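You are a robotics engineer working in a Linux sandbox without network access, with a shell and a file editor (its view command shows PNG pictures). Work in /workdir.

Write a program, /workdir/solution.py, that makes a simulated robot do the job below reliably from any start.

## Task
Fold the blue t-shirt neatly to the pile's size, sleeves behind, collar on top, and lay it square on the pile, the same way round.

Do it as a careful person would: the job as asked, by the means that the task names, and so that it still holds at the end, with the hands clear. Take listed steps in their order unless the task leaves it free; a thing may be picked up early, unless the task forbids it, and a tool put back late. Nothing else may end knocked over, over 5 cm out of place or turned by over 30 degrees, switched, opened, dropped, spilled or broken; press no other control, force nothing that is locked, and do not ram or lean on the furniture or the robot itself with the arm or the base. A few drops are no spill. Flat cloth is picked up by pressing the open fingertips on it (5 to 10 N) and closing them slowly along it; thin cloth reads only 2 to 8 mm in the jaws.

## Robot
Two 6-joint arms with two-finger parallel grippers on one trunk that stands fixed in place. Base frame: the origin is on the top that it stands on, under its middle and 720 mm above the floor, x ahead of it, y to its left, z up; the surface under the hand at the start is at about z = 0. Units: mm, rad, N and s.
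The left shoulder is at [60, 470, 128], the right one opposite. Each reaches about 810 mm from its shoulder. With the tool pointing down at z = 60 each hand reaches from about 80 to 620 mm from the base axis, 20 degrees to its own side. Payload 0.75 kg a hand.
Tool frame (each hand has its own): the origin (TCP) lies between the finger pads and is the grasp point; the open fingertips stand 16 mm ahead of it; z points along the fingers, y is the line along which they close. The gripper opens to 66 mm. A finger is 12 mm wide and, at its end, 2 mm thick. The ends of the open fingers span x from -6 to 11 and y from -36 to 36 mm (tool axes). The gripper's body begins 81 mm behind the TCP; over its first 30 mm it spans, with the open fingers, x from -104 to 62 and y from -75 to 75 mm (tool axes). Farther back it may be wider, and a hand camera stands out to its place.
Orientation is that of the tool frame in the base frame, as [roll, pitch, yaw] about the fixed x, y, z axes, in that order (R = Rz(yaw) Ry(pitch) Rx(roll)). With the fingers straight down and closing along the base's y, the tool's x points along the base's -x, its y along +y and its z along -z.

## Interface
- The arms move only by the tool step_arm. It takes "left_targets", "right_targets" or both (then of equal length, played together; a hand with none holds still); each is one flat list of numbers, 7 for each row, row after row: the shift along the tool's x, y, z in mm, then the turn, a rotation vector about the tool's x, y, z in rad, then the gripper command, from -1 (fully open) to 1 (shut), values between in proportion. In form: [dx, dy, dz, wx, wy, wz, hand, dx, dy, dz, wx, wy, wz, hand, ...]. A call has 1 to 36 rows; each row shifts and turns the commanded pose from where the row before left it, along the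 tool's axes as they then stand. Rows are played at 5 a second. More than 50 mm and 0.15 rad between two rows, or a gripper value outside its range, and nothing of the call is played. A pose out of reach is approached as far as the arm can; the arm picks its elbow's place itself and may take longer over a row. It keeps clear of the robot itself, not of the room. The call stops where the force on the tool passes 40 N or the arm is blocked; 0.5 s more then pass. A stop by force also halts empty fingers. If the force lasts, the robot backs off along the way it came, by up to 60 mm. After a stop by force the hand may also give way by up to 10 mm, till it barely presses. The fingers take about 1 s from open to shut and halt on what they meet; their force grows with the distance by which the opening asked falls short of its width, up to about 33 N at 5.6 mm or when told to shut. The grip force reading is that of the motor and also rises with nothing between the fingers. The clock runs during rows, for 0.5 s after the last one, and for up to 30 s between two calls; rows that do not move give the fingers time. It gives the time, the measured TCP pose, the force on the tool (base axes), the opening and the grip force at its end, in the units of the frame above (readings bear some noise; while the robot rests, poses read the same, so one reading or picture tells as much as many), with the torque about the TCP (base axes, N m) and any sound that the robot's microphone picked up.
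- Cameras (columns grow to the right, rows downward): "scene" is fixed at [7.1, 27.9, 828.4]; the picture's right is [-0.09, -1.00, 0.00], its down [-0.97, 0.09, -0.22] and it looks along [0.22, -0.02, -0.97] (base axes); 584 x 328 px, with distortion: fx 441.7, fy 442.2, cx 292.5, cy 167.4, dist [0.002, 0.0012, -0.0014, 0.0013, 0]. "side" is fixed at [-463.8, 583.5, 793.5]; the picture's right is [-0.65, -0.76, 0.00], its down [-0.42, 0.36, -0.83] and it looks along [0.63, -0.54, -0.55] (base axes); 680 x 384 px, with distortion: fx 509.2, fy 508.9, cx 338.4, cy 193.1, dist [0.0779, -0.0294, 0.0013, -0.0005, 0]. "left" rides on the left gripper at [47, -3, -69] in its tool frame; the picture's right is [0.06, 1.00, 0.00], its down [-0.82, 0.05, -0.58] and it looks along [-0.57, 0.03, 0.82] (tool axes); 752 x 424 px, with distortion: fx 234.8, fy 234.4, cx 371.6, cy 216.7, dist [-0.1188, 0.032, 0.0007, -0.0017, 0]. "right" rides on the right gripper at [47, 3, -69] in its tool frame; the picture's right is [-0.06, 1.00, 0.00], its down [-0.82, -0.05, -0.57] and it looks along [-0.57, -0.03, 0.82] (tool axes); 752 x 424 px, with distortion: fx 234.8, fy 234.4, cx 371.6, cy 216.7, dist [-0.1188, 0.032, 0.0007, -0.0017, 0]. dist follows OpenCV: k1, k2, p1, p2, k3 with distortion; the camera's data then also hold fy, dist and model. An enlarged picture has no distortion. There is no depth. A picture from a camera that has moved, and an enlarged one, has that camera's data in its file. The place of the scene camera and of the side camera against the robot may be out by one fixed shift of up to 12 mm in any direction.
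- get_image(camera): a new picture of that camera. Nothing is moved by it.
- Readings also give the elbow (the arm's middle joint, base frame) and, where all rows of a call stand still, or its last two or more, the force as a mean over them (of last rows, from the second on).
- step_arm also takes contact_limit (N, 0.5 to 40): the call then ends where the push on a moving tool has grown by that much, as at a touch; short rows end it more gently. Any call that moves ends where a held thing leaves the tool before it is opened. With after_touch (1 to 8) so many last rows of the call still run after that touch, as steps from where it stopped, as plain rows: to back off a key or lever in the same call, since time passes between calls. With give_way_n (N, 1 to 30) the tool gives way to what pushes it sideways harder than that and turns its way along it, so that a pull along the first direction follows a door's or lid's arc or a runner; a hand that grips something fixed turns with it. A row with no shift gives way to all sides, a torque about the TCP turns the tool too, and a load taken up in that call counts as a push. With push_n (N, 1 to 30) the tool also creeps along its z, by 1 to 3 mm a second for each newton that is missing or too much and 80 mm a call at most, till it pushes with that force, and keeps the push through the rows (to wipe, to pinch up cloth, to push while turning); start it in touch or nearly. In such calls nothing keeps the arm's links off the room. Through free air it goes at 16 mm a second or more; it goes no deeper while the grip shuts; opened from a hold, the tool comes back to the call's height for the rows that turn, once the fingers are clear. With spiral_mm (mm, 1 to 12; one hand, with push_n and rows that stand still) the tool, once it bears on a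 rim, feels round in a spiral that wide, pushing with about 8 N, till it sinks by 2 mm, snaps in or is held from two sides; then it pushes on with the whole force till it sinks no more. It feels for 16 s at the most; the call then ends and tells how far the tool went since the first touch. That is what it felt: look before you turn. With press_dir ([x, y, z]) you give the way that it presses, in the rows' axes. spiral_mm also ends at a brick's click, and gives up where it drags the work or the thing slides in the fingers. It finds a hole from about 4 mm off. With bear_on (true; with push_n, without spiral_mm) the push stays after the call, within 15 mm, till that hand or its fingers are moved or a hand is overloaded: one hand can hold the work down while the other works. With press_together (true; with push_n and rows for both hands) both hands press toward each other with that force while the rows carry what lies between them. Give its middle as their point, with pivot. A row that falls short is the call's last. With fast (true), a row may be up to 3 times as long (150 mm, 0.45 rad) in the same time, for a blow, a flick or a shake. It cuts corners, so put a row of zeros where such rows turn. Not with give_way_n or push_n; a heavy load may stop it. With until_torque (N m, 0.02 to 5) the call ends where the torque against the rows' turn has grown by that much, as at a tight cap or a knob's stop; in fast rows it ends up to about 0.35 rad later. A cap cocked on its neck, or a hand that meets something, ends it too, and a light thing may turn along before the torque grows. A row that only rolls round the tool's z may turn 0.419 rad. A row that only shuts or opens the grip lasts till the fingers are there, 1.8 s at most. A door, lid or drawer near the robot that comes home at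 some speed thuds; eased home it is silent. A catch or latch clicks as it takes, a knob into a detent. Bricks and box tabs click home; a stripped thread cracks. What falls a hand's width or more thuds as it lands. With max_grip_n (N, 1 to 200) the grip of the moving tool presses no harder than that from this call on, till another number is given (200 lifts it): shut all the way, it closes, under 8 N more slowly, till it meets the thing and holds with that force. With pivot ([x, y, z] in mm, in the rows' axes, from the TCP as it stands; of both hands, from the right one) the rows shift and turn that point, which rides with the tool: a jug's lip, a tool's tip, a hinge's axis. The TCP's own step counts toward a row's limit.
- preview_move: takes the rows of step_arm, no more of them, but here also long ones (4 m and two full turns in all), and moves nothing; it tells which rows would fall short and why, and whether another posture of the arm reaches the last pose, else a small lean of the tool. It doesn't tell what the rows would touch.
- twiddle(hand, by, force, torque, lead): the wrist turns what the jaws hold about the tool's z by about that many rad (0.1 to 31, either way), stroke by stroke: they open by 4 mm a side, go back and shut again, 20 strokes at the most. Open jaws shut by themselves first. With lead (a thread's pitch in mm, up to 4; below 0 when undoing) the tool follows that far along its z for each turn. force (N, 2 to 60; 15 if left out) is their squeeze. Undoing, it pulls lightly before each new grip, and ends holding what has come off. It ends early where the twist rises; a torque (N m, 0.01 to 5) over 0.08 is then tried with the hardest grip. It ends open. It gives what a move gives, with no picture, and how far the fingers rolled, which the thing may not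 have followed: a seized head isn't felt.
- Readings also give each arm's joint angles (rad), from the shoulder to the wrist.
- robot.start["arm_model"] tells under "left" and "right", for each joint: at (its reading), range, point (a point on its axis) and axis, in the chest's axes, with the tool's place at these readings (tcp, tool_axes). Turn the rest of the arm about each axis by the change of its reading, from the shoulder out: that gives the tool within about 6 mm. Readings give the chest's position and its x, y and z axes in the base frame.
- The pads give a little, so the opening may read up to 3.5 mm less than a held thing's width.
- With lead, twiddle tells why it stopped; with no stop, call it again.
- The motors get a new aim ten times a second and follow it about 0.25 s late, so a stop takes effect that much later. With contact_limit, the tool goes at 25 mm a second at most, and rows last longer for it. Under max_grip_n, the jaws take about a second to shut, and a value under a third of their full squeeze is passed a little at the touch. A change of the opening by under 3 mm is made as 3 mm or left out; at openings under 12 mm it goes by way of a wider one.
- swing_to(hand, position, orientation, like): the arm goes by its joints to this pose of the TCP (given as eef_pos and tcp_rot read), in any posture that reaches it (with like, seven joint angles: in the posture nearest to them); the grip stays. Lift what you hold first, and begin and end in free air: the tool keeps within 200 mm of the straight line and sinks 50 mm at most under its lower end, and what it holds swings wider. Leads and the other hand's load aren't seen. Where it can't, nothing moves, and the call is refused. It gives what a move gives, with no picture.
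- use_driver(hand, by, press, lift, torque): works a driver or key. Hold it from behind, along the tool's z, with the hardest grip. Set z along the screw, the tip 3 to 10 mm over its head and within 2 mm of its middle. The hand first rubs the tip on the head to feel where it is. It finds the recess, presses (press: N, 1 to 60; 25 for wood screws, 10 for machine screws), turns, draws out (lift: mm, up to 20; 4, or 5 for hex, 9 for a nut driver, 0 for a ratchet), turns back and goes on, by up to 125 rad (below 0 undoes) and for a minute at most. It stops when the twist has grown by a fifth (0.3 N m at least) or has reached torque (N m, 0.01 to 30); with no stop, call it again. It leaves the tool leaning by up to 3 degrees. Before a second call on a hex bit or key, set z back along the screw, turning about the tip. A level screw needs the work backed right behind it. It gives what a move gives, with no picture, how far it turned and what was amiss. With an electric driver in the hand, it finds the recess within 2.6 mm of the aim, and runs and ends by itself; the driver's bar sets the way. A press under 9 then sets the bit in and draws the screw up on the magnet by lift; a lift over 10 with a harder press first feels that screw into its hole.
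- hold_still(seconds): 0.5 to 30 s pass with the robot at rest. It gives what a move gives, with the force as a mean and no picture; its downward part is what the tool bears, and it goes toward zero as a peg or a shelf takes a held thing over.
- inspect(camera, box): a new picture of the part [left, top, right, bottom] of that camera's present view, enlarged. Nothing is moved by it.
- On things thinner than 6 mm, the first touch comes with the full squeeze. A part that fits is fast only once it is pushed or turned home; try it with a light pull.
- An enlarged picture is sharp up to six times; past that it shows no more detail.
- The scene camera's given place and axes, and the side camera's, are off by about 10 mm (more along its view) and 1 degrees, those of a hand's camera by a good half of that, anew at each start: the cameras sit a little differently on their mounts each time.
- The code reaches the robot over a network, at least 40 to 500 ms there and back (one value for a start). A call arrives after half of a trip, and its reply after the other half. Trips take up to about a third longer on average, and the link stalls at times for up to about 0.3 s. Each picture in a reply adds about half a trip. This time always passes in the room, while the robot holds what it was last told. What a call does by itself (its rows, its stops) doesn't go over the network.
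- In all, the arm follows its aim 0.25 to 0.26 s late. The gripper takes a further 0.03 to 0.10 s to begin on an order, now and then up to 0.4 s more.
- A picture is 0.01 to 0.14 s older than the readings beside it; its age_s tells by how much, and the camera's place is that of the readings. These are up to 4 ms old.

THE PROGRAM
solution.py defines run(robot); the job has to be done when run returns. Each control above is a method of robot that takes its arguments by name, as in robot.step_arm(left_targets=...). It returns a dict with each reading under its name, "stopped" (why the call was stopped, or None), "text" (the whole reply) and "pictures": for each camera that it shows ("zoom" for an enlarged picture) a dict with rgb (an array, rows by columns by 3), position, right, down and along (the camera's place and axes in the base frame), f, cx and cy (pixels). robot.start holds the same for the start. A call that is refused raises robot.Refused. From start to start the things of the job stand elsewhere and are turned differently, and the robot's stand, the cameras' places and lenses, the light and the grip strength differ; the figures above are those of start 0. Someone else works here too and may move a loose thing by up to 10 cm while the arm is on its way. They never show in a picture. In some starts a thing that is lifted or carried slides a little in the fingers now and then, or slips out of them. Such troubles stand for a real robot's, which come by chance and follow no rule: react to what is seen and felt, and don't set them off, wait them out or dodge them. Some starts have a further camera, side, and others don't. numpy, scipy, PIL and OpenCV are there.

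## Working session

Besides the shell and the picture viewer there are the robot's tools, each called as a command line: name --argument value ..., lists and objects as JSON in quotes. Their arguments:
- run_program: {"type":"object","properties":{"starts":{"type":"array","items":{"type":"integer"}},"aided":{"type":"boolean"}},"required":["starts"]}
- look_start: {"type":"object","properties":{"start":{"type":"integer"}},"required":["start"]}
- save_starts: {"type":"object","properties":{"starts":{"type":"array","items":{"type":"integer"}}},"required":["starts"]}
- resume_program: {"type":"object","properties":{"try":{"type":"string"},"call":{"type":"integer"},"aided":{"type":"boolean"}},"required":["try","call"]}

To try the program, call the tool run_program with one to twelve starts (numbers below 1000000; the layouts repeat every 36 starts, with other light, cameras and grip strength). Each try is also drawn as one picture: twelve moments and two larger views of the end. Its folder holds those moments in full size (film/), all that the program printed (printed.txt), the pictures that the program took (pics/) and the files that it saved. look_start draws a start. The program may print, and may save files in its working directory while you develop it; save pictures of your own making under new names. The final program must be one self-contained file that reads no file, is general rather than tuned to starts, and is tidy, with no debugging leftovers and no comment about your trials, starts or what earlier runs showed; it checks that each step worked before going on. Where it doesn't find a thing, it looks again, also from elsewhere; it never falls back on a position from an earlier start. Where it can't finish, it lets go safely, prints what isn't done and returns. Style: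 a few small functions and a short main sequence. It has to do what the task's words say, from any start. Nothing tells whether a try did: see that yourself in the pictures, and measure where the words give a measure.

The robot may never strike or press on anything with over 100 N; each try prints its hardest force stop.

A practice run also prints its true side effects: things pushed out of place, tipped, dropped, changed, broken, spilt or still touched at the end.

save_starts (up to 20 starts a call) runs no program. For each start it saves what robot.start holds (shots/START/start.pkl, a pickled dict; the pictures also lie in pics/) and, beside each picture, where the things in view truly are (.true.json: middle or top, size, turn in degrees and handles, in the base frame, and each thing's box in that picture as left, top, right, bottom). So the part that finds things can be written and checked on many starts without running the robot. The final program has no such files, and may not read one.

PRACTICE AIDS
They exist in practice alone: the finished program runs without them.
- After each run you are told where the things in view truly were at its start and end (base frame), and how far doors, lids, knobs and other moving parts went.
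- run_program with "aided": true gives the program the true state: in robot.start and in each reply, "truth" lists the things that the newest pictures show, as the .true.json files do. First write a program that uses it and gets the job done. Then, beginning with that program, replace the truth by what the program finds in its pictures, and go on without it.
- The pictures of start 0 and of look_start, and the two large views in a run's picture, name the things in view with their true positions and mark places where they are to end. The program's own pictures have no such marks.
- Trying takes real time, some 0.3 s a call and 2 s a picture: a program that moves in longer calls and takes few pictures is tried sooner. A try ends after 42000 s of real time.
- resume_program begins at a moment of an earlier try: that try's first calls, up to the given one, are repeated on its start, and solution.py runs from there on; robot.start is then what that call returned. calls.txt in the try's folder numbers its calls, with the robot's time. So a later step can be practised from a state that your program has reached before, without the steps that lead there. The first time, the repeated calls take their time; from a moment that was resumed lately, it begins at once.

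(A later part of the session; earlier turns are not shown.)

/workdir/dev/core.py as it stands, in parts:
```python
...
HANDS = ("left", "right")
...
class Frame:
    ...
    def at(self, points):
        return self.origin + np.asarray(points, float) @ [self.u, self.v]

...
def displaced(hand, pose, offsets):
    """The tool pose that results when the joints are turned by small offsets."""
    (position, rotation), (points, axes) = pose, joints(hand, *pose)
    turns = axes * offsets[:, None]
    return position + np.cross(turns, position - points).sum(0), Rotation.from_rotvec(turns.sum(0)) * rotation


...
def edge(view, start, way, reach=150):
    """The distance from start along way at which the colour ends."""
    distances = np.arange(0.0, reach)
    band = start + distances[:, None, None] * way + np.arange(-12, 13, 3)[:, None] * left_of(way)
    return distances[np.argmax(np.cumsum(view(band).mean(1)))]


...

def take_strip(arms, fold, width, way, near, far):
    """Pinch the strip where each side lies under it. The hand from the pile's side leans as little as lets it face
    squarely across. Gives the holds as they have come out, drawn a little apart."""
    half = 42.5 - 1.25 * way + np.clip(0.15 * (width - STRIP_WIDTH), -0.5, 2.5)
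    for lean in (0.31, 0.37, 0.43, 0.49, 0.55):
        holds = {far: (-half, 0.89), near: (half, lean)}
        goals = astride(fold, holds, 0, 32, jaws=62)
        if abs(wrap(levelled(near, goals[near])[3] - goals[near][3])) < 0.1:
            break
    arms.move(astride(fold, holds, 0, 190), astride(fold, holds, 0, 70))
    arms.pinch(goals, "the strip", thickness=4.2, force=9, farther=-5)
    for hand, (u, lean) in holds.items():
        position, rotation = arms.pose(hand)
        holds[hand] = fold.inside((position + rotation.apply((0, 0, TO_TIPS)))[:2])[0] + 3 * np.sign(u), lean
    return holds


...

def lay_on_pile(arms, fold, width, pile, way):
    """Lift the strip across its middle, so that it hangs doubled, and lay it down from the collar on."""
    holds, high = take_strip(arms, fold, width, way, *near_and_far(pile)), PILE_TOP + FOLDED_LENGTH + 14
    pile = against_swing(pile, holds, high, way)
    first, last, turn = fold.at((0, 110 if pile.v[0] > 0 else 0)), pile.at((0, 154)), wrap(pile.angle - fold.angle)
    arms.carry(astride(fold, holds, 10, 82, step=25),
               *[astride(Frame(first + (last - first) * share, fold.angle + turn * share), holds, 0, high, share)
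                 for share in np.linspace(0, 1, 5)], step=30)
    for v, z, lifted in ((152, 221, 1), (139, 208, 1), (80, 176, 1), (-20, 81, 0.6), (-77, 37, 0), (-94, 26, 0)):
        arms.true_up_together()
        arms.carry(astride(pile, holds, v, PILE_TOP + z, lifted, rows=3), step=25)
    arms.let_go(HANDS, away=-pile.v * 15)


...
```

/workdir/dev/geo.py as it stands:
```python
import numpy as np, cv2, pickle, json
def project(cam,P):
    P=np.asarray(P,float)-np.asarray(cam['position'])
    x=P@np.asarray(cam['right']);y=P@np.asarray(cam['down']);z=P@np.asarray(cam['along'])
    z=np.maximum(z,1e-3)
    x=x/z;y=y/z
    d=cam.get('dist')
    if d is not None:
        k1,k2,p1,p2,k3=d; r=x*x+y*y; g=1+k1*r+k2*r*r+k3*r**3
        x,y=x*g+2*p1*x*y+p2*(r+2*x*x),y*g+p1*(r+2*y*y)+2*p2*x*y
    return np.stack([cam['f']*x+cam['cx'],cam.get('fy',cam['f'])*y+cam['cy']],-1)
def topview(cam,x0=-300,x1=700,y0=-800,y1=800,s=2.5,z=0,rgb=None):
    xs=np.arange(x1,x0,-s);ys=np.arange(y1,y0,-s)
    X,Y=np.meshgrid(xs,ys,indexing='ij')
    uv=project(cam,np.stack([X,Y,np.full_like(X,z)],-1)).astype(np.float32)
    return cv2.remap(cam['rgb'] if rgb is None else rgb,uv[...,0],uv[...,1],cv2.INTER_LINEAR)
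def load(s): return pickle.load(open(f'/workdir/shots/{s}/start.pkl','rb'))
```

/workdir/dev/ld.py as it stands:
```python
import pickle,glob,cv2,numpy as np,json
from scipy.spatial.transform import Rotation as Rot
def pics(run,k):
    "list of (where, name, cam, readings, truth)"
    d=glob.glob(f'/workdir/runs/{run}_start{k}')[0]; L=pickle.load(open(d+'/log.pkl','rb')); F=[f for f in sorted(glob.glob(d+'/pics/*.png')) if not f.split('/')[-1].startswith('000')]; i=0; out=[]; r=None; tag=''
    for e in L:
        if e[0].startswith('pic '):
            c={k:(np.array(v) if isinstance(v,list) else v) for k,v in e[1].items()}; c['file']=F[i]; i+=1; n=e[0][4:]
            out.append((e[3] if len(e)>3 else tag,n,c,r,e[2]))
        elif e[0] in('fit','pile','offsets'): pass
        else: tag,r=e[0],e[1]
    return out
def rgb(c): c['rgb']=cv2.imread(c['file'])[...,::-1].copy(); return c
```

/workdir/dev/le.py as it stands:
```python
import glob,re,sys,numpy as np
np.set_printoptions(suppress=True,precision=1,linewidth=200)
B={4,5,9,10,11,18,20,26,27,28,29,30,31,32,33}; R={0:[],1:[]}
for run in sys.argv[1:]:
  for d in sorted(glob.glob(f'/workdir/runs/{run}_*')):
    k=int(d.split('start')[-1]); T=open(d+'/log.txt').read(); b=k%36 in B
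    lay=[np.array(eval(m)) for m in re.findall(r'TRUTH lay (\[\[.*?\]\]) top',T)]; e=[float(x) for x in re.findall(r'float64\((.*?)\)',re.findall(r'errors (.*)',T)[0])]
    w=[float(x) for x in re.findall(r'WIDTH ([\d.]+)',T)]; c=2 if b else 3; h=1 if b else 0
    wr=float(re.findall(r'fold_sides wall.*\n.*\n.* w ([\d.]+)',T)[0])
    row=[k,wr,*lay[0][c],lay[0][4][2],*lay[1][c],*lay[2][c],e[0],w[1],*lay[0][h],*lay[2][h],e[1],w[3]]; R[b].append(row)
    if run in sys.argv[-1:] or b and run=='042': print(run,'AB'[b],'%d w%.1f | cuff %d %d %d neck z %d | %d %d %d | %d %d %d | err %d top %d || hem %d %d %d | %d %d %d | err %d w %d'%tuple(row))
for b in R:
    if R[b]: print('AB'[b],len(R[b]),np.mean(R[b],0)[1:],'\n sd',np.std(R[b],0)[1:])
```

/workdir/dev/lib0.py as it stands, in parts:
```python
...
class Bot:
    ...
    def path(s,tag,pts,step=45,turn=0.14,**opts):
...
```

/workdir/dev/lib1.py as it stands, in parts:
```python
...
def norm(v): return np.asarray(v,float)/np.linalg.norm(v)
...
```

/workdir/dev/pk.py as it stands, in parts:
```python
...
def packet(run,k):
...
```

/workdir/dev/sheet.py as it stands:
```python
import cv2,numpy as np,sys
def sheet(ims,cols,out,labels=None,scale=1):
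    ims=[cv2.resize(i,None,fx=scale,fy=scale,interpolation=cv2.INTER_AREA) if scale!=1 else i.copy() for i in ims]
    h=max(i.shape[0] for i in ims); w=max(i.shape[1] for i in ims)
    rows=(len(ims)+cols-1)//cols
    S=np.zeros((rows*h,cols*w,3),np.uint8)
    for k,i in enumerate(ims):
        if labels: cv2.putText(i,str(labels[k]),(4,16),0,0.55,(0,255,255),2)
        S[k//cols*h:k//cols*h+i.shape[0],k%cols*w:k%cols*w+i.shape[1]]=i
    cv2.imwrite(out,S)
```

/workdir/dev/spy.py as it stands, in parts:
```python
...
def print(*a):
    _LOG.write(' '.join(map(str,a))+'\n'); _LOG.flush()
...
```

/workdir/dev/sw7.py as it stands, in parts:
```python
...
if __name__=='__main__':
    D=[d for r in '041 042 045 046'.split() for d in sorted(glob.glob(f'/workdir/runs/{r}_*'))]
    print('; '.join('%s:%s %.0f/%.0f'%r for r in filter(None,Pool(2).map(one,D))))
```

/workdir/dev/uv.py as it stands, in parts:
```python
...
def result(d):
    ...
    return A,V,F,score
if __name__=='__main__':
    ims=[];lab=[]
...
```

View /workdir/view/a.png

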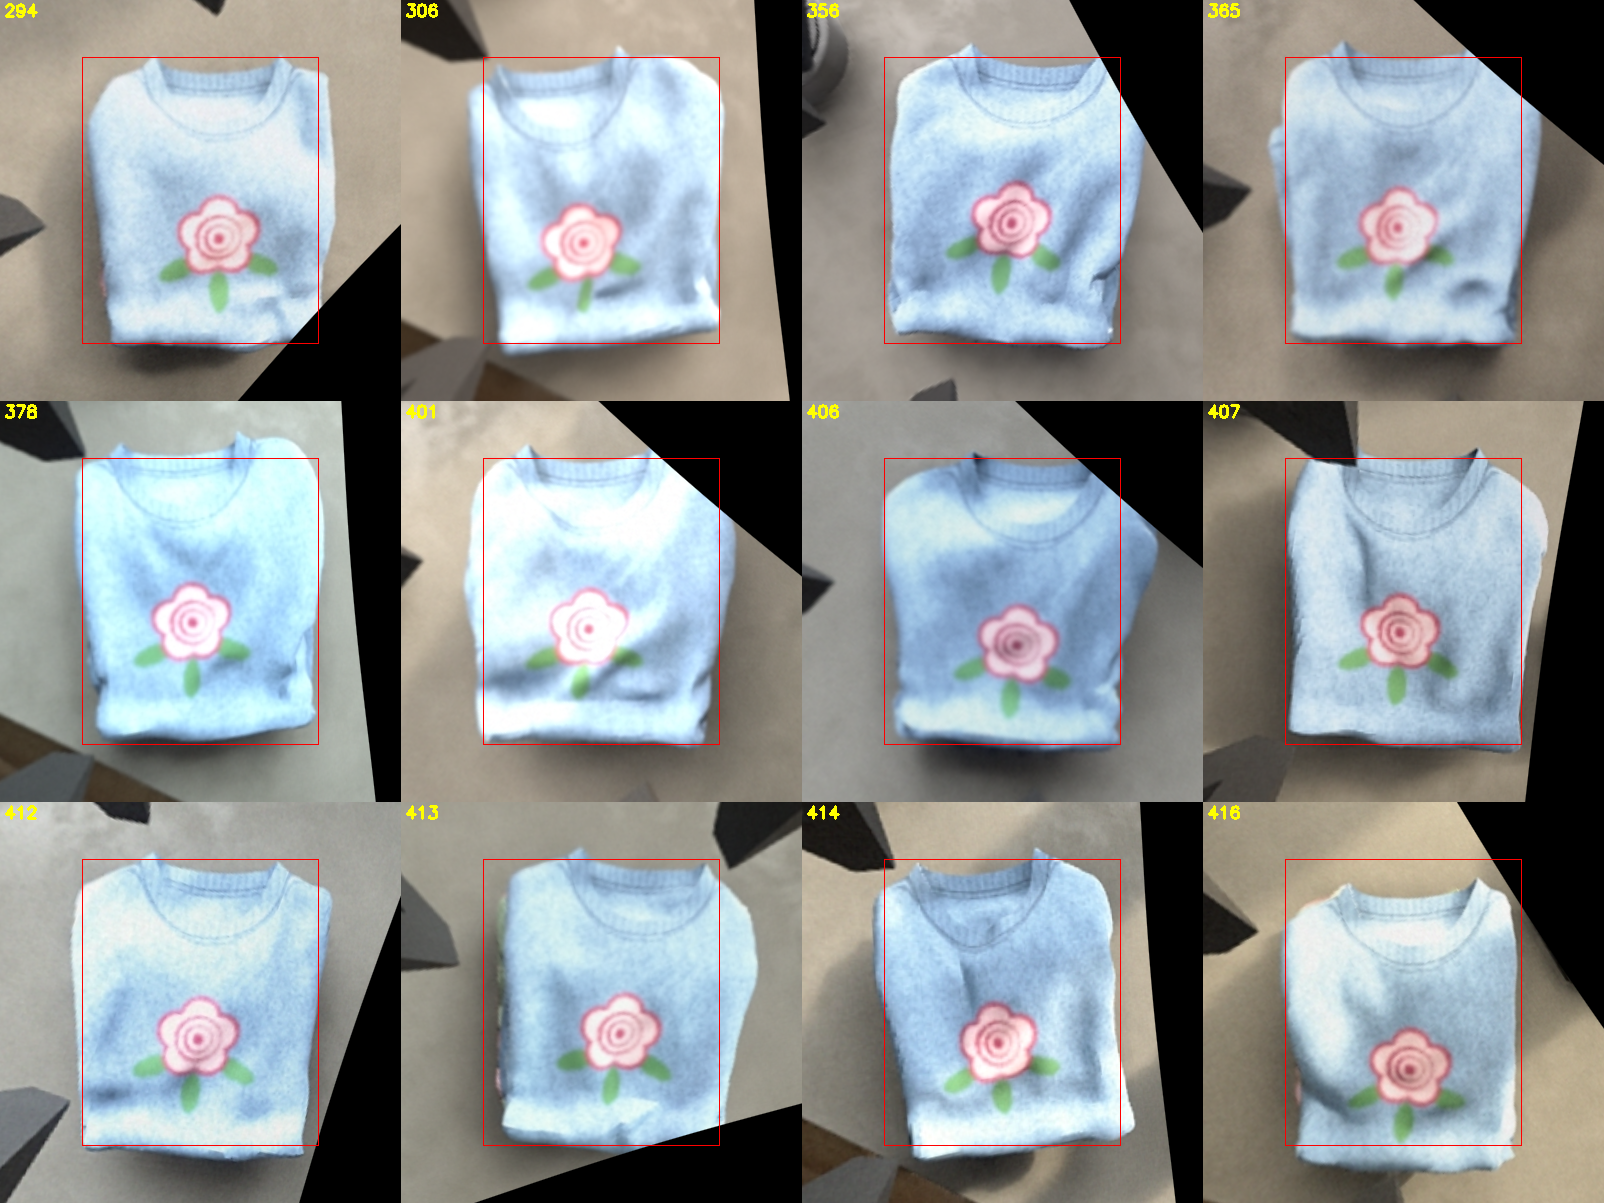

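```bash
cd /workdir/dev; cat wr.py; cat t3.py; python3 wr.py 047; python3 t3.py 047; python3 - <<'EOF'
from off import *
P=pics('047','406'); print(json.dumps(P[-1][4])); print(json.dumps(P[-2][4]))
EOF
```

```text
from off import *
import re
for run in sys.argv[1:]:
  for d in sorted(glob.glob(f'/workdir/runs/{run}_*')):
    k=int(d.split('start')[-1]); T=open(d+'/log.txt').read(); L=pickle.load(open(d+'/log.pkl','rb')); O=[e[1] for e in L if e[0]=='offsets'][-1]
    w=[float(x) for x in re.findall(r'WIDTH ([\d.]+)',T)]; c=np.array(eval(re.findall(r'TRUTH fold .* corners (.*)',T)[0])); top=np.ptp(c[c[:,1]>0][:,0]); hem=np.ptp(c[c[:,1]<0][:,0])
    Z=[]
    for e in L:
        if e[0].endswith('press_and_shut') and 'lay_on' not in e[0]:
            for h in HANDS:
                p,R=displaced(h,(np.array(e[1][h+'_eef_pos']),Rotation.from_euler('xyz',e[1][h+'_tcp_rot'])),O[h])
                if p[2]<40: Z.append('%s%.0f'%(h[0],(p+R.apply((0,0,12)))[2]))
    print(run,k,'top',w[:2],top,'%+d'%(w[1]-top),'hem',w[2:4],hem,'%+d'%(w[3]-hem),' '.join(Z),re.findall(r'MOUNT (.*)',T)[-1].replace('array','').replace(' ',''))
from off import *
R=[]
for run in sys.argv[1:]:
  for d in sorted(glob.glob(f'/workdir/runs/{run}_*')):
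    k=d.split('start')[-1]; P=pics(run,k); F=pile_of(P[::-1]) or pile_of(P)
    t=[x for p in P if p[4] for x in p[4] if 'blue' in x['name']][-1]
    if not F: continue
    c=F.inside(np.array(t['corners'])[:,:2]); c=c[np.argsort(np.arctan2(c[:,1],c[:,0]))]
    R.append((int(F.v[0]<0),run,k,int(k)%36,*F.inside(t['centre'][:2]),*c.ravel(),*F.inside(t['neck'][:2])))
for r in sorted(R): print('AB'[r[0]],*r[1:3],'L%2d'%r[3],'c %3d %3d | %4d %4d | %4d %4d | %4d %4d | %4d %4d | neck %3d %3d'%r[4:])
for b in (0,1): print('AB'[b],np.mean([r[4:] for r in R if r[0]==b],0),np.std([r[4:] for r in R if r[0]==b],0))
047 294 top [167.0, 175.0] 165 +10 hem [176.0, 181.0] 171 +10 l7 r7 l5 r8 [([-15.6,-6.2,3.]),([2.6,2.6,-7.9])]
047 306 top [169.0, 175.0] 162 +13 hem [163.0, 172.0] 161 +11 l6 r7 l8 r7 [([4.7,3.3,-3.]),([-12.4,-3.6,-2.])]
047 356 top [176.0, 179.0] 153 +26 hem [179.0, 183.0] 179 +4 l6 r8 l6 r8 l8 l8 r8 r8 [([3.5,3.,-1.6]),([-0.4,0.1,-11.5])]
047 365 top [178.0, 182.0] 169 +13 hem [184.0, 188.0] 182 +6 l2 r8 l5 r8 [([-1.6,-5.6,-2.5]),([0.9,2.3,5.4])]
047 378 top [165.0, 167.0] 158 +9 hem [167.0, 173.0] 164 +9 l4 r7 l6 r6 [([-0.5,1.6,3.5]),([-9.6,-5.2,4.2])]
047 401 top [183.0, 188.0] 174 +14 hem [177.0, 179.0] 175 +4 l2 r7 l2 r7 l6 r7 r7 [([-5.9,2.,6.9]),([-5.7,-2.7,0.2])]
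047 406 top [172.0, 181.0] 144 +37 hem [175.0, 180.0] 173 +7 l4 r7 l5 r6 [([-0.8,-1.8,-1.]),([-3.9,9.,1.1])]
047 407 top [174.0, 182.0] 161 +21 hem [178.0, 180.0] 178 +2 l6 r8 l6 r8 l8 l8 r9 r9 [([-10.3,-3.7,-3.9]),([2.3,0.5,-4.2])]
047 412 top [175.0, 177.0] 165 +12 hem [175.0, 181.0] 170 +11 l7 r6 l7 r6 l7 r7 r8 [([-5.8,-0.7,1.2]),([-1.8,2.6,-1.7])]
047 413 top [170.0, 173.0] 165 +8 hem [181.0, 183.0] 186 -3 l7 r7 l7 r7 l8 l8 r9 r9 [([-2.1,1.9,1.9]),([-6.3,5.,-3.6])]
047 414 top [171.0, 177.0] 167 +10 hem [169.0, 175.0] 169 +6 l5 r7 l7 r6 [([-1.7,-0.5,1.2]),([-1.4,-1.4,-2.4])]
047 416 top [169.0, 178.0] 154 +24 hem [172.0, 175.0] 174 +1 l4 r7 l5 r8 [([-3.,1.5,-6.5]),([5.6,4.8,6.9])]
A 047 294 L 6 c   5 -16 |  -74 -113 |   93 -108 |   98   94 |  -76   93 | neck  11 103
A 047 412 L16 c  -6 -12 |  -85 -111 |   82 -107 |  102   96 | -102   97 | neck   6 113
A 047 413 L17 c  15 -15 |  -76 -106 |   84 -112 |  121   80 |  -77   99 | neck  29 110
B 047 306 L18 c  -1 -13 |  -81 -116 |   82 -107 |   77   96 | -106   90 | neck -27 105
B 047 356 L32 c   4 -14 |  -80 -109 |   85 -116 |  105   93 |  -89   85 | neck  18 104
B 047 365 L 5 c   2 -10 |  -90 -102 |   89 -108 |  111   96 |  -91  100 | neck   5 112
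B 047 378 L18 c   0  -5 |  -81 -109 |   79 -105 |   80  110 |  -96  103 | neck  -9 114
B 047 401 L 5 c   0 -12 |  -92  -98 |   82 -106 |   94  102 |  -81  107 | neck  -4 112
B 047 406 L10 c   5 -12 |  -79 -108 |   89 -113 |  104   83 | -100   81 | neck  21 109
B 047 407 L11 c   5  -9 |  -89  -98 |   89 -107 |  109   85 |  -79  111 | neck   6 116
B 047 414 L18 c  -2 -17 |  -76 -116 |   95 -103 |   76   89 | -104   79 | neck -13 103
B 047 416 L20 c   5 -20 |  -80 -111 |   93 -107 |   78   99 |  -95   73 | neck   9  97
A [   4.8  -14.6  -78.8 -110.6   86.7 -109.5  107.4   90.6  -85.5   96.8   15.8  109. ] [ 8.7  1.4  4.6  3.1  4.6  2.3 10.4  7.1 12.   2.7 10.   4.1]
B [   1.9  -13.   -83.7 -108.    87.4 -108.5   93.1   95.3  -94.2   92.5    0.9  108.5] [ 3.1  4.3  5.2  6.5  4.9  3.7 14.3  8.   9.  12.7 15.   5.9]
[{"name": "blue t-shirt", "centre": [244.0, 271.0, 56.0], "corners": [[352.0, 346.0, 59.0], [157.0, 378.0, 50.0], [141.0, 174.0, 41.0], [332.0, 178.0, 68.0]], "top_z": 78.0, "own_corners": [[178.0, 246.0, 44.0], [186.0, 286.0, 48.0], [173.0, 276.0, 45.0], [186.0, 284.0, 67.0]], "lies_open": 0.3, "neck": [124.0, 298.0, 43.0]}, {"name": "folded t-shirt", "centre": [231.0, 267.0, 31.0], "size": [189.0, 229.0, 21.0], "yaw": 85.0, "tilt": 0, "foot_top_z": [21.0, 42.0]}, {"name": "folded t-shirt", "centre": [221.0, 268.0, 10.0], "size": [189.0, 229.0, 21.0], "yaw": 82.0, "tilt": 0, "foot_top_z": [-2.0, 22.0]}]
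[{"name": "blue t-shirt", "centre": [244.0, 271.0, 56.0], "corners": [[352.0, 346.0, 59.0], [157.0, 378.0, 50.0], [141.0, 174.0, 41.0], [332.0, 178.0, 68.0]], "top_z": 78.0, "own_corners": [[178.0, 246.0, 44.0], [186.0, 286.0, 48.0], [173.0, 276.0, 45.0], [186.0, 284.0, 67.0]], "lies_open": 0.3, "neck": [124.0, 298.0, 43.0]}, {"name": "folded t-shirt", "centre": [231.0, 267.0, 31.0], "size": [189.0, 229.0, 21.0], "yaw": 85.0, "tilt": 0, "foot_top_z": [21.0, 42.0]}, {"name": "folded t-shirt", "centre": [221.0, 268.0, 10.0], "size": [189.0, 229.0, 21.0], "yaw": 82.0, "tilt": 0, "foot_top_z": [-2.0, 22.0]}]
```

```bash
cd /workdir/dev; cat > ex.py <<'EOF'
# ex.py RUNS : extents per side and end, in the true pile frame, means by way
from uv import *
import pk
from multiprocessing import Pool
def one(d):
    run,k=d.split('/')[-1].split('_start')
    if os.path.exists(d+'/log.pkl'):
        r=pk.packet(run,k)
        if not r: return
        E,ends,F=r
    else:
        A,V,F,_=result(d); E=np.array([[edge(V,F.at((0,v)),s*F.u) for s in(-1,1)] for v in(-85,-40,0,40,60,78)]); ends=[edge(V,F.at((0,0)),s*F.v) for s in(-1,1)]
    return int(F.v[0]<0),run,int(k),int(k)%36,*E[0],*E[2],*E[2:].max(0),*ends
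if __name__=='__main__':
    R=sorted(filter(None,Pool(2).map(one,[d for r in sys.argv[1:] for d in glob.glob(f'/workdir/runs/{r}_*')])),key=lambda r:(r[0],r[3]))
    for r in R: print('AB'[r[0]],r[1],r[2],'L%2d fold %3d %3d mid %3d %3d top %3d %3d ends %3d %3d'%r[3:],' w %3d %3d  off %3d %3d'%(r[4]+r[5],r[8]+r[9],(r[5]-r[4])/2,(r[9]-r[8])/2))
    for b in(0,1): X=np.array([r[4:] for r in R if r[0]==b]); print('AB'[b],len(X),'median',np.median(X,0),'sd',1.48*np.median(np.abs(X-np.median(X,0)),0))
EOF
python3 ex.py 041 042 045 046 047
```

```text
A 042 361 L 1 fold  90  79 mid  99  84 top 100  84 ends 123  94  w 169 184  off  -5  -8
A 041 330 L 6 fold  76  93 mid  97  91 top 101  93 ends 117 105  w 169 194  off   8  -4
A 046 402 L 6 fold  76  92 mid  94 102 top 101 102 ends 125 102  w 168 203  off   8   0
A 047 294 L 6 fold  72  95 mid  83 106 top  88 106 ends 116 101  w 167 194  off  11   9
A 041 331 L 7 fold  79  85 mid  87  99 top  91  99 ends 125  92  w 164 190  off   3   4
A 046 403 L 7 fold  76  90 mid  89  97 top  93  98 ends 122 106  w 166 191  off   7   2
A 046 404 L 8 fold  90  85 mid  93  94 top  99  98 ends 121 102  w 175 197  off  -2   0
A 042 372 L12 fold  84  96 mid  91  96 top  95  98 ends 121 106  w 180 193  off   6   1
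A 046 408 L12 fold  89  85 mid  91  95 top  94  98 ends 115 111  w 174 192  off  -2   2
A 046 409 L13 fold  82  84 mid  89 100 top  90 104 ends 112 102  w 166 194  off   1   7
A 046 410 L14 fold  81  85 mid  88  99 top  90 106 ends 119  99  w 166 196  off   2   8
A 046 411 L15 fold  88  82 mid  89  92 top  91  98 ends 116 110  w 170 189  off  -3   3
A 047 412 L16 fold  88  84 mid  99  92 top 102 101 ends 122  45  w 172 203  off  -2   0
A 042 377 L17 fold  79  93 mid  85  97 top  85  97 ends 116 106  w 172 182  off   7   6
A 047 413 L17 fold  75  98 mid  75 116 top  76 122 ends 117 111  w 173 198  off  11  23
A 041 346 L22 fold  85  93 mid  92  98 top  96 100 ends 115 106  w 178 196  off   4   2
B 045 364 L 4 fold  87  93 mid  90  95 top  94 100 ends 108 116  w 180 194  off   3   3
B 046 400 L 4 fold  95  91 mid  87  95 top  87  95 ends 118 107  w 186 182  off  -2   4
B 041 329 L 5 fold 106  89 mid 112  97 top 120  97 ends 120 111  w 195 217  off  -8 -11
B 042 365 L 5 fold  84  80 mid 100  88 top 107  99 ends 110 112  w 164 206  off  -2  -4
B 045 365 L 5 fold 103  87 mid 108 100 top 118 104 ends 112 117  w 190 222  off  -8  -7
B 046 401 L 5 fold  96  93 mid 117  93 top 118 100 ends 120 119  w 189 218  off  -1  -9
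B 047 365 L 5 fold  87  89 mid  98 102 top 105 109 ends 114 112  w 176 214  off   1   2
B 047 401 L 5 fold  99  84 mid 106 100 top 106 106 ends 110 111  w 183 212  off  -7   0
B 042 369 L 9 fold  86 101 mid  91 103 top  92 105 ends 111 117  w 187 197  off   7   6
B 045 369 L 9 fold  85  83 mid  87  96 top  90 100 ends 109 117  w 168 190  off  -1   5
B 046 405 L 9 fold  87  86 mid  88 100 top  89 102 ends 115 106  w 173 191  off   0   6
B 042 370 L10 fold  76  91 mid  82  98 top  90 102 ends 113 107  w 167 192  off   7   6
B 045 370 L10 fold  78  90 mid  81  98 top  84  98 ends 116 105  w 168 182  off   6   7
B 046 406 L10 fold  77  90 mid  95 103 top  97 111 ends 118  94  w 167 208  off   6   7
B 047 406 L10 fold  85  92 mid  85 107 top  94 122 ends 116 110  w 177 216  off   3  14
B 041 335 L11 fold  90  98 mid  91 107 top  91 115 ends 116 111  w 188 206  off   4  12
B 045 335 L11 fold  77  93 mid  86  94 top  92 101 ends 120 108  w 170 193  off   8   4
B 046 407 L11 fold  86  94 mid  96 101 top  96 110 ends 121 101  w 180 206  off   4   7
B 047 407 L11 fold  89  92 mid  87 103 top  91 114 ends 114 112  w 181 205  off   1  11
B 041 342 L18 fold  75  97 mid  92  99 top  99 108 ends 116 105  w 172 207  off  11   4
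B 042 378 L18 fold  77  98 mid  95  90 top 105  90 ends 116 115  w 175 195  off  10  -7
B 045 378 L18 fold  77 101 mid 100 103 top 111 103 ends 119 121  w 178 214  off  12  -4
B 047 414 L18 fold  75 102 mid  95  89 top  99  89 ends 120 105  w 177 188  off  13  -5
B 047 378 L18 fold  80  88 mid  92  92 top  99  98 ends 110 108  w 168 197  off   4   0
B 047 306 L18 fold  83  92 mid  98  93 top 103  97 ends 114 109  w 175 200  off   4  -3
B 041 344 L20 fold  94  80 mid 102  94 top 105 102 ends 130  96  w 174 207  off  -7  -1
B 042 380 L20 fold  83  87 mid  91  96 top  99  97 ends 132  99  w 170 196  off   2  -1
B 045 380 L20 fold  86  89 mid  93 105 top  93 106 ends 133  89  w 175 199  off   1   6
B 047 416 L20 fold  80  88 mid  92  89 top  96  89 ends 131  82  w 168 185  off   4  -3
B 042 386 L26 fold  90  89 mid  97  96 top  97  98 ends 115 105  w 179 195  off   0   0
B 045 386 L26 fold  85  86 mid  92  93 top  92  98 ends 113 104  w 171 190  off   0   3
B 041 351 L27 fold  93  87 mid  88 107 top  89 114 ends 110 116  w 180 203  off  -3  12
B 042 387 L27 fold  88  86 mid  86 105 top  87 113 ends 114 112  w 174 200  off  -1  13
B 045 387 L27 fold  81  92 mid  87 100 top  94 103 ends 115 106  w 173 197  off   5   4
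B 041 352 L28 fold  71  96 mid  93  95 top 103  95 ends 118 107  w 167 198  off  12  -4
B 041 353 L29 fold  96  71 mid  92  92 top  93 104 ends 111 105  w 167 197  off -12   5
B 045 317 L29 fold 109  70 mid  97  91 top  97 107 ends 113 109  w 179 204  off -19   5
B 041 354 L30 fold  62 101 mid  88 109 top  95 116 ends 105 115  w 163 211  off  19  10
B 042 390 L30 fold  67  94 mid  75  98 top  83 106 ends 104 114  w 161 189  off  13  11
B 045 390 L30 fold  74  96 mid  85 102 top  94 106 ends 112 111  w 170 200  off  11   6
B 041 356 L32 fold  79  81 mid  86  96 top  89 103 ends 111 111  w 160 192  off   1   7
B 047 356 L32 fold  90  88 mid  88 106 top  88 112 ends 112 110  w 178 200  off  -1  12
B 042 393 L33 fold  88  79 mid  96  89 top 106  93 ends 113 108  w 167 199  off  -4  -6
B 045 393 L33 fold  90  83 mid  95  90 top 101  90 ends 115 109  w 173 191  off  -3  -5
A 16 median [ 81.5  87.5  90.   97.   93.5  98.5 118.  103.5] sd [8.1 7.4 4.4 4.4 6.7 3.  4.4 3.7]
B 44 median [ 85.5  89.5  92.   97.5  95.5 102.5 114.5 109. ] sd [8.9 5.2 7.4 6.7 8.1 6.7 5.2 5.2]
```

```bash
cd /workdir; cd dev; python3 - <<'EOF'
from off import *
# shoulder pinch: openings after the pinch and in the hang, and retries
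for run in ('045','047'):
  for d in sorted(glob.glob(f'/workdir/runs/{run}_*')):
    L=pickle.load(open(d+'/log.pkl','rb')); jF=[i for i,e in enumerate(L) if e[0].startswith('fold_sides')]; jC=[i for i,e in enumerate(L) if e[0].startswith('lay_collar')][-1]
    print(d[-3:],[(e[1]['right_gripper_width'],round(e[1]['right_grip_force'])) for e in L[jC:jF[0]] if e[0].endswith('press_and_shut')],[e[1]['right_gripper_width'] for e in (L[j] for j in jF) if 'let_go' not in e[0]])
EOF
python3 le.py 045 047
```

```text
317 [(3.8, 21)] [3.8, 3.8, 3.8, 3.8, 3.8]
335 [(4.4, 20)] [4.1, 4.1, 4.1, 4.1, 4.1]
364 [(3.2, 33)] [3.2, 3.2, 3.2, 3.2, 3.2]
365 [(3.4, 33)] [3.4, 3.4, 3.4, 3.4, 3.4]
369 [(3.8, 32)] [3.8, 3.8, 3.8, 3.8, 3.8]
370 [(3.4, 31)] [3.4, 3.4, 3.4, 3.2, 3.2]
378 [(3.9, 32)] [3.9, 3.9, 3.9, 3.9, 3.9]
380 [(3.8, 33)] [3.6, 3.6, 3.6, 3.8, 3.8]
386 [(3.1, 33)] [3.1, 3.1, 3.1, 3.1, 3.1]
387 [(4.0, 31)] [3.9, 3.9, 3.9, 3.9, 3.9]
390 [(5.8, 4), (3.8, 19)] [3.8, 3.8, 3.8, 3.8, 3.8]
393 [(3.0, 33)] [3.0, 3.0, 3.0, 3.0, 3.0]
294 [(3.5, 33)] [3.5, 3.5, 3.5, 3.5, 3.5]
306 [(3.8, 34)] [3.8, 3.8, 3.8, 3.8, 3.8]
356 [(6.0, 4), (4.0, 19)] [3.8, 3.8, 3.8, 3.8, 3.8]
365 [(3.4, 33)] [3.4, 3.4, 3.4, 3.4, 3.4]
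378 [(3.5, 34)] [3.4, 3.4, 3.4, 3.4, 3.4]
401 [(5.0, 6), (3.4, 21)] [3.4, 3.4, 3.4, 3.4, 3.4]
406 [(3.8, 28)] [3.5, 3.5, 3.5, 3.5, 3.5]
407 [(4.9, 4), (3.5, 21)] [3.5, 3.5, 3.5, 3.5, 3.5]
412 [(4.1, 8), (3.3, 23)] [3.3, 3.3, 3.3, 3.3, 3.3]
413 [(6.2, 8), (5.1, 19)] [4.3, 4.2, 4.1, 4.0, 4.0]
414 [(3.6, 33)] [3.6, 3.6, 3.6, 3.6, 3.6]
416 [(3.6, 31)] [3.6, 3.6, 3.6, 3.4, 3.4]
047 A 294 w3.5 | cuff 117 124 36 neck z 270 | 60 129 7 | 48 130 9 | err -20 top 175 || hem 149 432 121 | -38 429 2 | err -5 w 181
047 B 306 w3.8 | cuff 105 96 34 neck z 277 | 64 98 1 | 55 103 1 | err -14 top 175 || hem 123 407 112 | -46 410 2 | err -6 w 172
047 B 356 w3.8 | cuff 129 89 18 neck z 267 | 84 86 1 | 74 95 5 | err 16 top 179 || hem 139 415 118 | -47 417 2 | err 4 w 183
047 B 365 w3.4 | cuff 104 102 25 neck z 271 | 74 103 1 | 67 102 2 | err 12 top 182 || hem 131 426 124 | -35 422 2 | err 0 w 188
047 B 378 w3.4 | cuff 158 103 32 neck z 273 | 69 109 1 | 60 114 5 | err -15 top 167 || hem 148 409 118 | -46 416 2 | err 1 w 173
047 B 401 w3.4 | cuff 126 98 28 neck z 280 | 64 99 1 | 58 99 1 | err 4 top 188 || hem 161 419 120 | -19 418 2 | err 15 w 179
047 B 406 w3.5 | cuff 88 98 27 neck z 276 | 63 109 1 | 58 108 3 | err -3 top 181 || hem 105 416 107 | -32 423 2 | err 8 w 180
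047 B 407 w3.5 | cuff 124 84 26 neck z 274 | 67 89 1 | 62 90 5 | err 11 top 182 || hem 137 407 96 | -9 407 2 | err 20 w 180
047 A 412 w3.3 | cuff 119 96 28 neck z 271 | 67 98 1 | 57 101 6 | err -10 top 177 || hem 132 422 110 | -35 423 2 | err -7 w 181
047 A 413 w4.3 | cuff 101 101 29 neck z 270 | 67 105 1 | 60 102 1 | err -1 top 173 || hem 156 426 116 | -29 421 2 | err -12 w 183
047 B 414 w3.6 | cuff 80 107 32 neck z 281 | 53 102 1 | 47 105 3 | err -16 top 177 || hem 120 405 115 | -39 417 2 | err 8 w 175
047 B 416 w3.6 | cuff 152 109 23 neck z 268 | 70 124 1 | 61 125 3 | err 0 top 178 || hem 155 423 113 | -43 418 7 | err 12 w 175
A 3 [  3.7 112.3 107.   31.  270.3  64.7 110.7   3.   55.  111.    5.3 -10.3 175.  145.7 426.7 115.7 -34.  424.3   2.   -8.  181.7] 
 sd [ 0.4  8.1 12.2  3.6  0.5  3.3 13.3  2.8  5.1 13.4  3.3  7.8  1.6 10.1  4.1  4.5  3.7  3.4  0.   2.9  0.9]
B 21 [  3.6 111.9  95.4  28.5 273.3  66.5  99.8   1.   60.3 101.5   3.4   0.7 173.6 135.3 412.1 112.1 -33.8 415.    2.2   5.5 177.9] 
 sd [ 0.3 22.4 10.9  5.5  4.5 10.8 11.9  0.  10.1 11.4  1.3 13.9 10.  17.   9.6  6.8 17.9  9.   1.1 10.2  5.9]
```

```bash
cd /workdir/dev; cat > rg4.py <<'EOF'
from ex import *
def row(d):
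    r=one(d)
    if not r: return
    T=open(d+'/log.txt').read(); w=[float(x) for x in re.findall(r'WIDTH ([\d.]+)',T)]
    L=pickle.load(open(d+'/log.pkl','rb')); O=[e[1] for e in L if e[0]=='offsets'][-1]
    E=[e for e in L if e[0].startswith('lay_on_pile') and 'take_strip' not in e[0] and 'let_go' not in e[0] and not e[0].startswith('pic')]
    def tips(e): 
        out=[]
        for h in HANDS:
            p,R=displaced(h,(np.array(e[1][h+'_eef_pos']),Rotation.from_euler('xyz',e[1][h+'_tcp_rot'])),O[h]); out.append((p+R.apply((0,0,12)),R))
        return out
    S=[e for e in L if 'take_strip' in e[0]][-1]
    span=lambda e:np.linalg.norm(tips(e)[0][0]-tips(e)[1][0])
    lean=lambda e:[np.arccos(-t[1].apply((0,0,1))[2]) for t in tips(e)][::1 if r[0] else -1]
    return (*r[:4],w[1],w[4],w[3],span(S),span(E[2]),*lean(E[2]),r[4]+r[5],r[8]+r[9])
if __name__=='__main__':
    R=sorted(filter(None,Pool(2).map(row,[d for r in sys.argv[1:] for d in glob.glob(f'/workdir/runs/{r}_*')])),key=lambda r:(r[0],r[-1]))
    for r in R: print('AB'[r[0]],r[1],r[2],'L%2d strip %3d %3d %3d span %3d %3d lean %.2f %.2f -> fold %3d top %3d'%r[3:])
    X=np.array([(r[0],*r[4:]) for r in R]); names='B top mid hem span0 span near far'.split()
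    for cols in([0,1],[0,1,2],[0,1,5],[0,1,2,5,6,7]):
        A=np.c_[X[:,cols]-X[:,cols].mean(0),np.ones(len(X))]; c=np.linalg.lstsq(A,X[:,-1],rcond=None)[0]; res=X[:,-1]-A@c
        print(' '.join('%s %.2f±%.2f'%(names[i],v,s) for i,v,s in zip(cols,c,res.std()*np.sqrt(np.diag(np.linalg.inv(A.T@A))))),'sd %.1f'%res.std())
EOF
python3 rg4.py 039 040 041 042 045 047
```

```text
A 042 377 L17 strip 182 179 178 span  82  89 lean 0.52 1.09 -> fold 172 top 182
A 042 361 L 1 strip 184 179 189 span  86  94 lean 0.54 1.09 -> fold 169 top 184
A 039 266 L14 strip 177 175 177 span  81  90 lean 0.52 1.08 -> fold 172 top 188
A 041 331 L 7 strip 171 163 172 span  80  87 lean 0.53 1.09 -> fold 164 top 190
A 040 309 L21 strip 180 183 192 span  85  88 lean 0.52 1.42 -> fold 169 top 191
A 042 372 L12 strip 180 180 184 span  86  92 lean 0.52 1.23 -> fold 180 top 193
A 041 330 L 6 strip 179 173 181 span  80  94 lean 0.54 1.08 -> fold 169 top 194
A 047 294 L 6 strip 175 176 181 span  81  91 lean 0.52 1.08 -> fold 167 top 194
A 039 275 L23 strip 177 177 180 span  82  90 lean 0.52 1.09 -> fold 186 top 196
A 041 346 L22 strip 175 174 184 span  83  93 lean 0.52 1.08 -> fold 178 top 196
A 047 413 L17 strip 173 174 183 span  80  89 lean 0.52 1.08 -> fold 173 top 198
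A 040 294 L 6 strip 160 126 146 span  82  93 lean 0.52 1.07 -> fold 145 top 200
A 039 259 L 7 strip 181 185 192 span  85  92 lean 0.52 1.09 -> fold 172 top 201
A 047 412 L16 strip 177 180 181 span  83  86 lean 0.53 1.28 -> fold 172 top 203
A 039 255 L 3 strip 168 167 179 span  80  84 lean 0.52 1.29 -> fold 169 top 204
A 039 258 L 6 strip 183 183 181 span  85  95 lean 0.52 1.07 -> fold 176 top 205
A 039 268 L16 strip 186 180 192 span  86  91 lean 0.51 1.28 -> fold 186 top 209
B 045 370 L10 strip 178 171 189 span  78  85 lean 0.53 1.08 -> fold 168 top 182
B 047 416 L20 strip 178 177 175 span  81  91 lean 0.52 1.08 -> fold 168 top 185
B 047 414 L18 strip 177 171 175 span  80  84 lean 0.58 1.08 -> fold 177 top 188
B 042 390 L30 strip 171 174 182 span  80  87 lean 0.52 1.20 -> fold 161 top 189
B 045 369 L 9 strip 161 175 162 span  79  86 lean 0.70 1.07 -> fold 168 top 190
B 045 386 L26 strip 174 176 181 span  80  89 lean 0.76 1.09 -> fold 171 top 190
B 045 393 L33 strip 172 170 179 span  76  83 lean 0.51 1.15 -> fold 173 top 191
B 041 356 L32 strip 158 177 177 span  78  84 lean 0.71 0.99 -> fold 160 top 192
B 042 370 L10 strip 167 158 172 span  78  87 lean 0.52 1.09 -> fold 167 top 192
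B 039 281 L29 strip 183 185 187 span  89  95 lean 0.52 1.08 -> fold 186 top 193
B 045 335 L11 strip 166 172 173 span  79  85 lean 0.52 1.08 -> fold 170 top 193
B 045 364 L 4 strip 177 177 178 span  80  87 lean 0.53 1.08 -> fold 180 top 194
B 042 386 L26 strip 170 173 189 span  78  88 lean 0.64 1.09 -> fold 179 top 195
B 042 378 L18 strip 135 167 188 span  81  87 lean 0.52 1.08 -> fold 175 top 195
B 042 380 L20 strip 174 167 174 span  77  88 lean 0.52 1.08 -> fold 170 top 196
B 040 292 L 4 strip 176 179 186 span  83  90 lean 0.52 1.09 -> fold 185 top 197
B 041 353 L29 strip 176 175 172 span  76  84 lean 0.52 1.08 -> fold 167 top 197
B 042 369 L 9 strip 177 196 199 span  83  92 lean 0.64 1.08 -> fold 187 top 197
B 045 387 L27 strip 166 172 180 span  79  90 lean 0.52 1.08 -> fold 173 top 197
B 047 378 L18 strip 167 167 173 span  79  84 lean 0.65 1.08 -> fold 168 top 197
B 041 352 L28 strip 179 172 187 span  78  86 lean 0.52 1.19 -> fold 167 top 198
B 042 393 L33 strip 183 167 182 span  76  79 lean 0.51 1.16 -> fold 167 top 199
B 045 380 L20 strip 178 171 175 span  79  90 lean 0.53 1.08 -> fold 175 top 199
B 040 321 L33 strip 185 183 189 span  84  87 lean 0.52 1.12 -> fold 183 top 200
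B 042 387 L27 strip 153 170 173 span  78  86 lean 0.53 1.07 -> fold 174 top 200
B 045 390 L30 strip 176 186 182 span  86  92 lean 0.52 1.20 -> fold 170 top 200
B 047 356 L32 strip 179 183 183 span  82  93 lean 0.77 0.99 -> fold 178 top 200
B 047 306 L18 strip 175 169 172 span  80  85 lean 0.76 1.08 -> fold 175 top 200
B 039 272 L20 strip 161 175 187 span  83  94 lean 0.52 1.08 -> fold 172 top 203
B 041 351 L27 strip 173 173 178 span  82  87 lean 0.53 1.08 -> fold 180 top 203
B 040 293 L 5 strip 184 184 175 span  85  89 lean 0.79 1.05 -> fold 183 top 204
B 045 317 L29 strip 170 167 172 span  78  85 lean 0.52 1.09 -> fold 179 top 204
B 039 279 L27 strip 171 180 190 span  86  94 lean 0.53 1.08 -> fold 189 top 205
B 047 407 L11 strip 182 181 180 span  83  89 lean 0.53 1.08 -> fold 181 top 205
B 040 319 L31 strip 179 180 181 span  84  90 lean 0.52 1.08 -> fold 180 top 206
B 041 335 L11 strip 170 180 188 span  83  88 lean 0.52 1.08 -> fold 188 top 206
B 042 365 L 5 strip 174 161 166 span  77  83 lean 0.78 1.07 -> fold 164 top 206
B 041 344 L20 strip 171 169 183 span  77  86 lean 0.53 1.08 -> fold 174 top 207
B 041 342 L18 strip 176 165 162 span  78  84 lean 0.65 1.08 -> fold 172 top 207
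B 040 317 L29 strip 174 176 193 span  82  88 lean 0.52 1.08 -> fold 181 top 208
B 040 306 L18 strip 159 183 175 span  95  99 lean 0.76 1.08 -> fold 186 top 209
B 039 282 L30 strip 171 185 185 span  88  97 lean 0.52 1.23 -> fold 164 top 210
B 041 354 L30 strip 173 177 183 span  81  87 lean 0.52 1.23 -> fold 163 top 211
B 047 401 L 5 strip 188 182 179 span  82  88 lean 0.57 1.05 -> fold 183 top 212
B 045 378 L18 strip 139 168 176 span  79  83 lean 0.59 1.08 -> fold 178 top 214
B 047 365 L 5 strip 182 177 188 span  78  87 lean 0.74 1.09 -> fold 176 top 214
B 039 280 L28 strip 184 163 175 span  82  90 lean 0.52 1.26 -> fold 181 top 215
B 040 316 L28 strip 176 175 177 span  81  92 lean 0.52 1.18 -> fold 181 top 215
B 047 406 L10 strip 181 173 180 span  80  88 lean 0.53 1.09 -> fold 177 top 216
B 040 318 L30 strip 192 211 193 span  83  89 lean 0.53 1.25 -> fold 184 top 217
B 041 329 L 5 strip 172 175 197 span  84  90 lean 0.78 1.05 -> fold 195 top 217
B 040 308 L20 strip 176 170 193 span  81  94 lean 0.52 1.08 -> fold 183 top 220
B 040 315 L27 strip 188 200 194 span  98 106 lean 0.52 1.08 -> fold 200 top 221
B 045 365 L 5 strip 179 170 184 span  77  85 lean 0.78 1.07 -> fold 190 top 222
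B 039 257 L 5 strip 183 174 181 span  83  90 lean 0.50 1.08 -> fold 184 top 226
B 7.60±2.61 top 0.19±0.11 sd 9.3
B 7.44±2.64 top 0.16±0.13 mid 0.05±0.12 sd 9.3
B 8.55±2.57 top 0.14±0.11 span 0.57±0.26 sd 9.0
B 9.83±2.72 top 0.14±0.12 mid -0.13±0.13 span 0.80±0.29 near 18.93±13.08 far 35.84±16.30 sd 8.7
```

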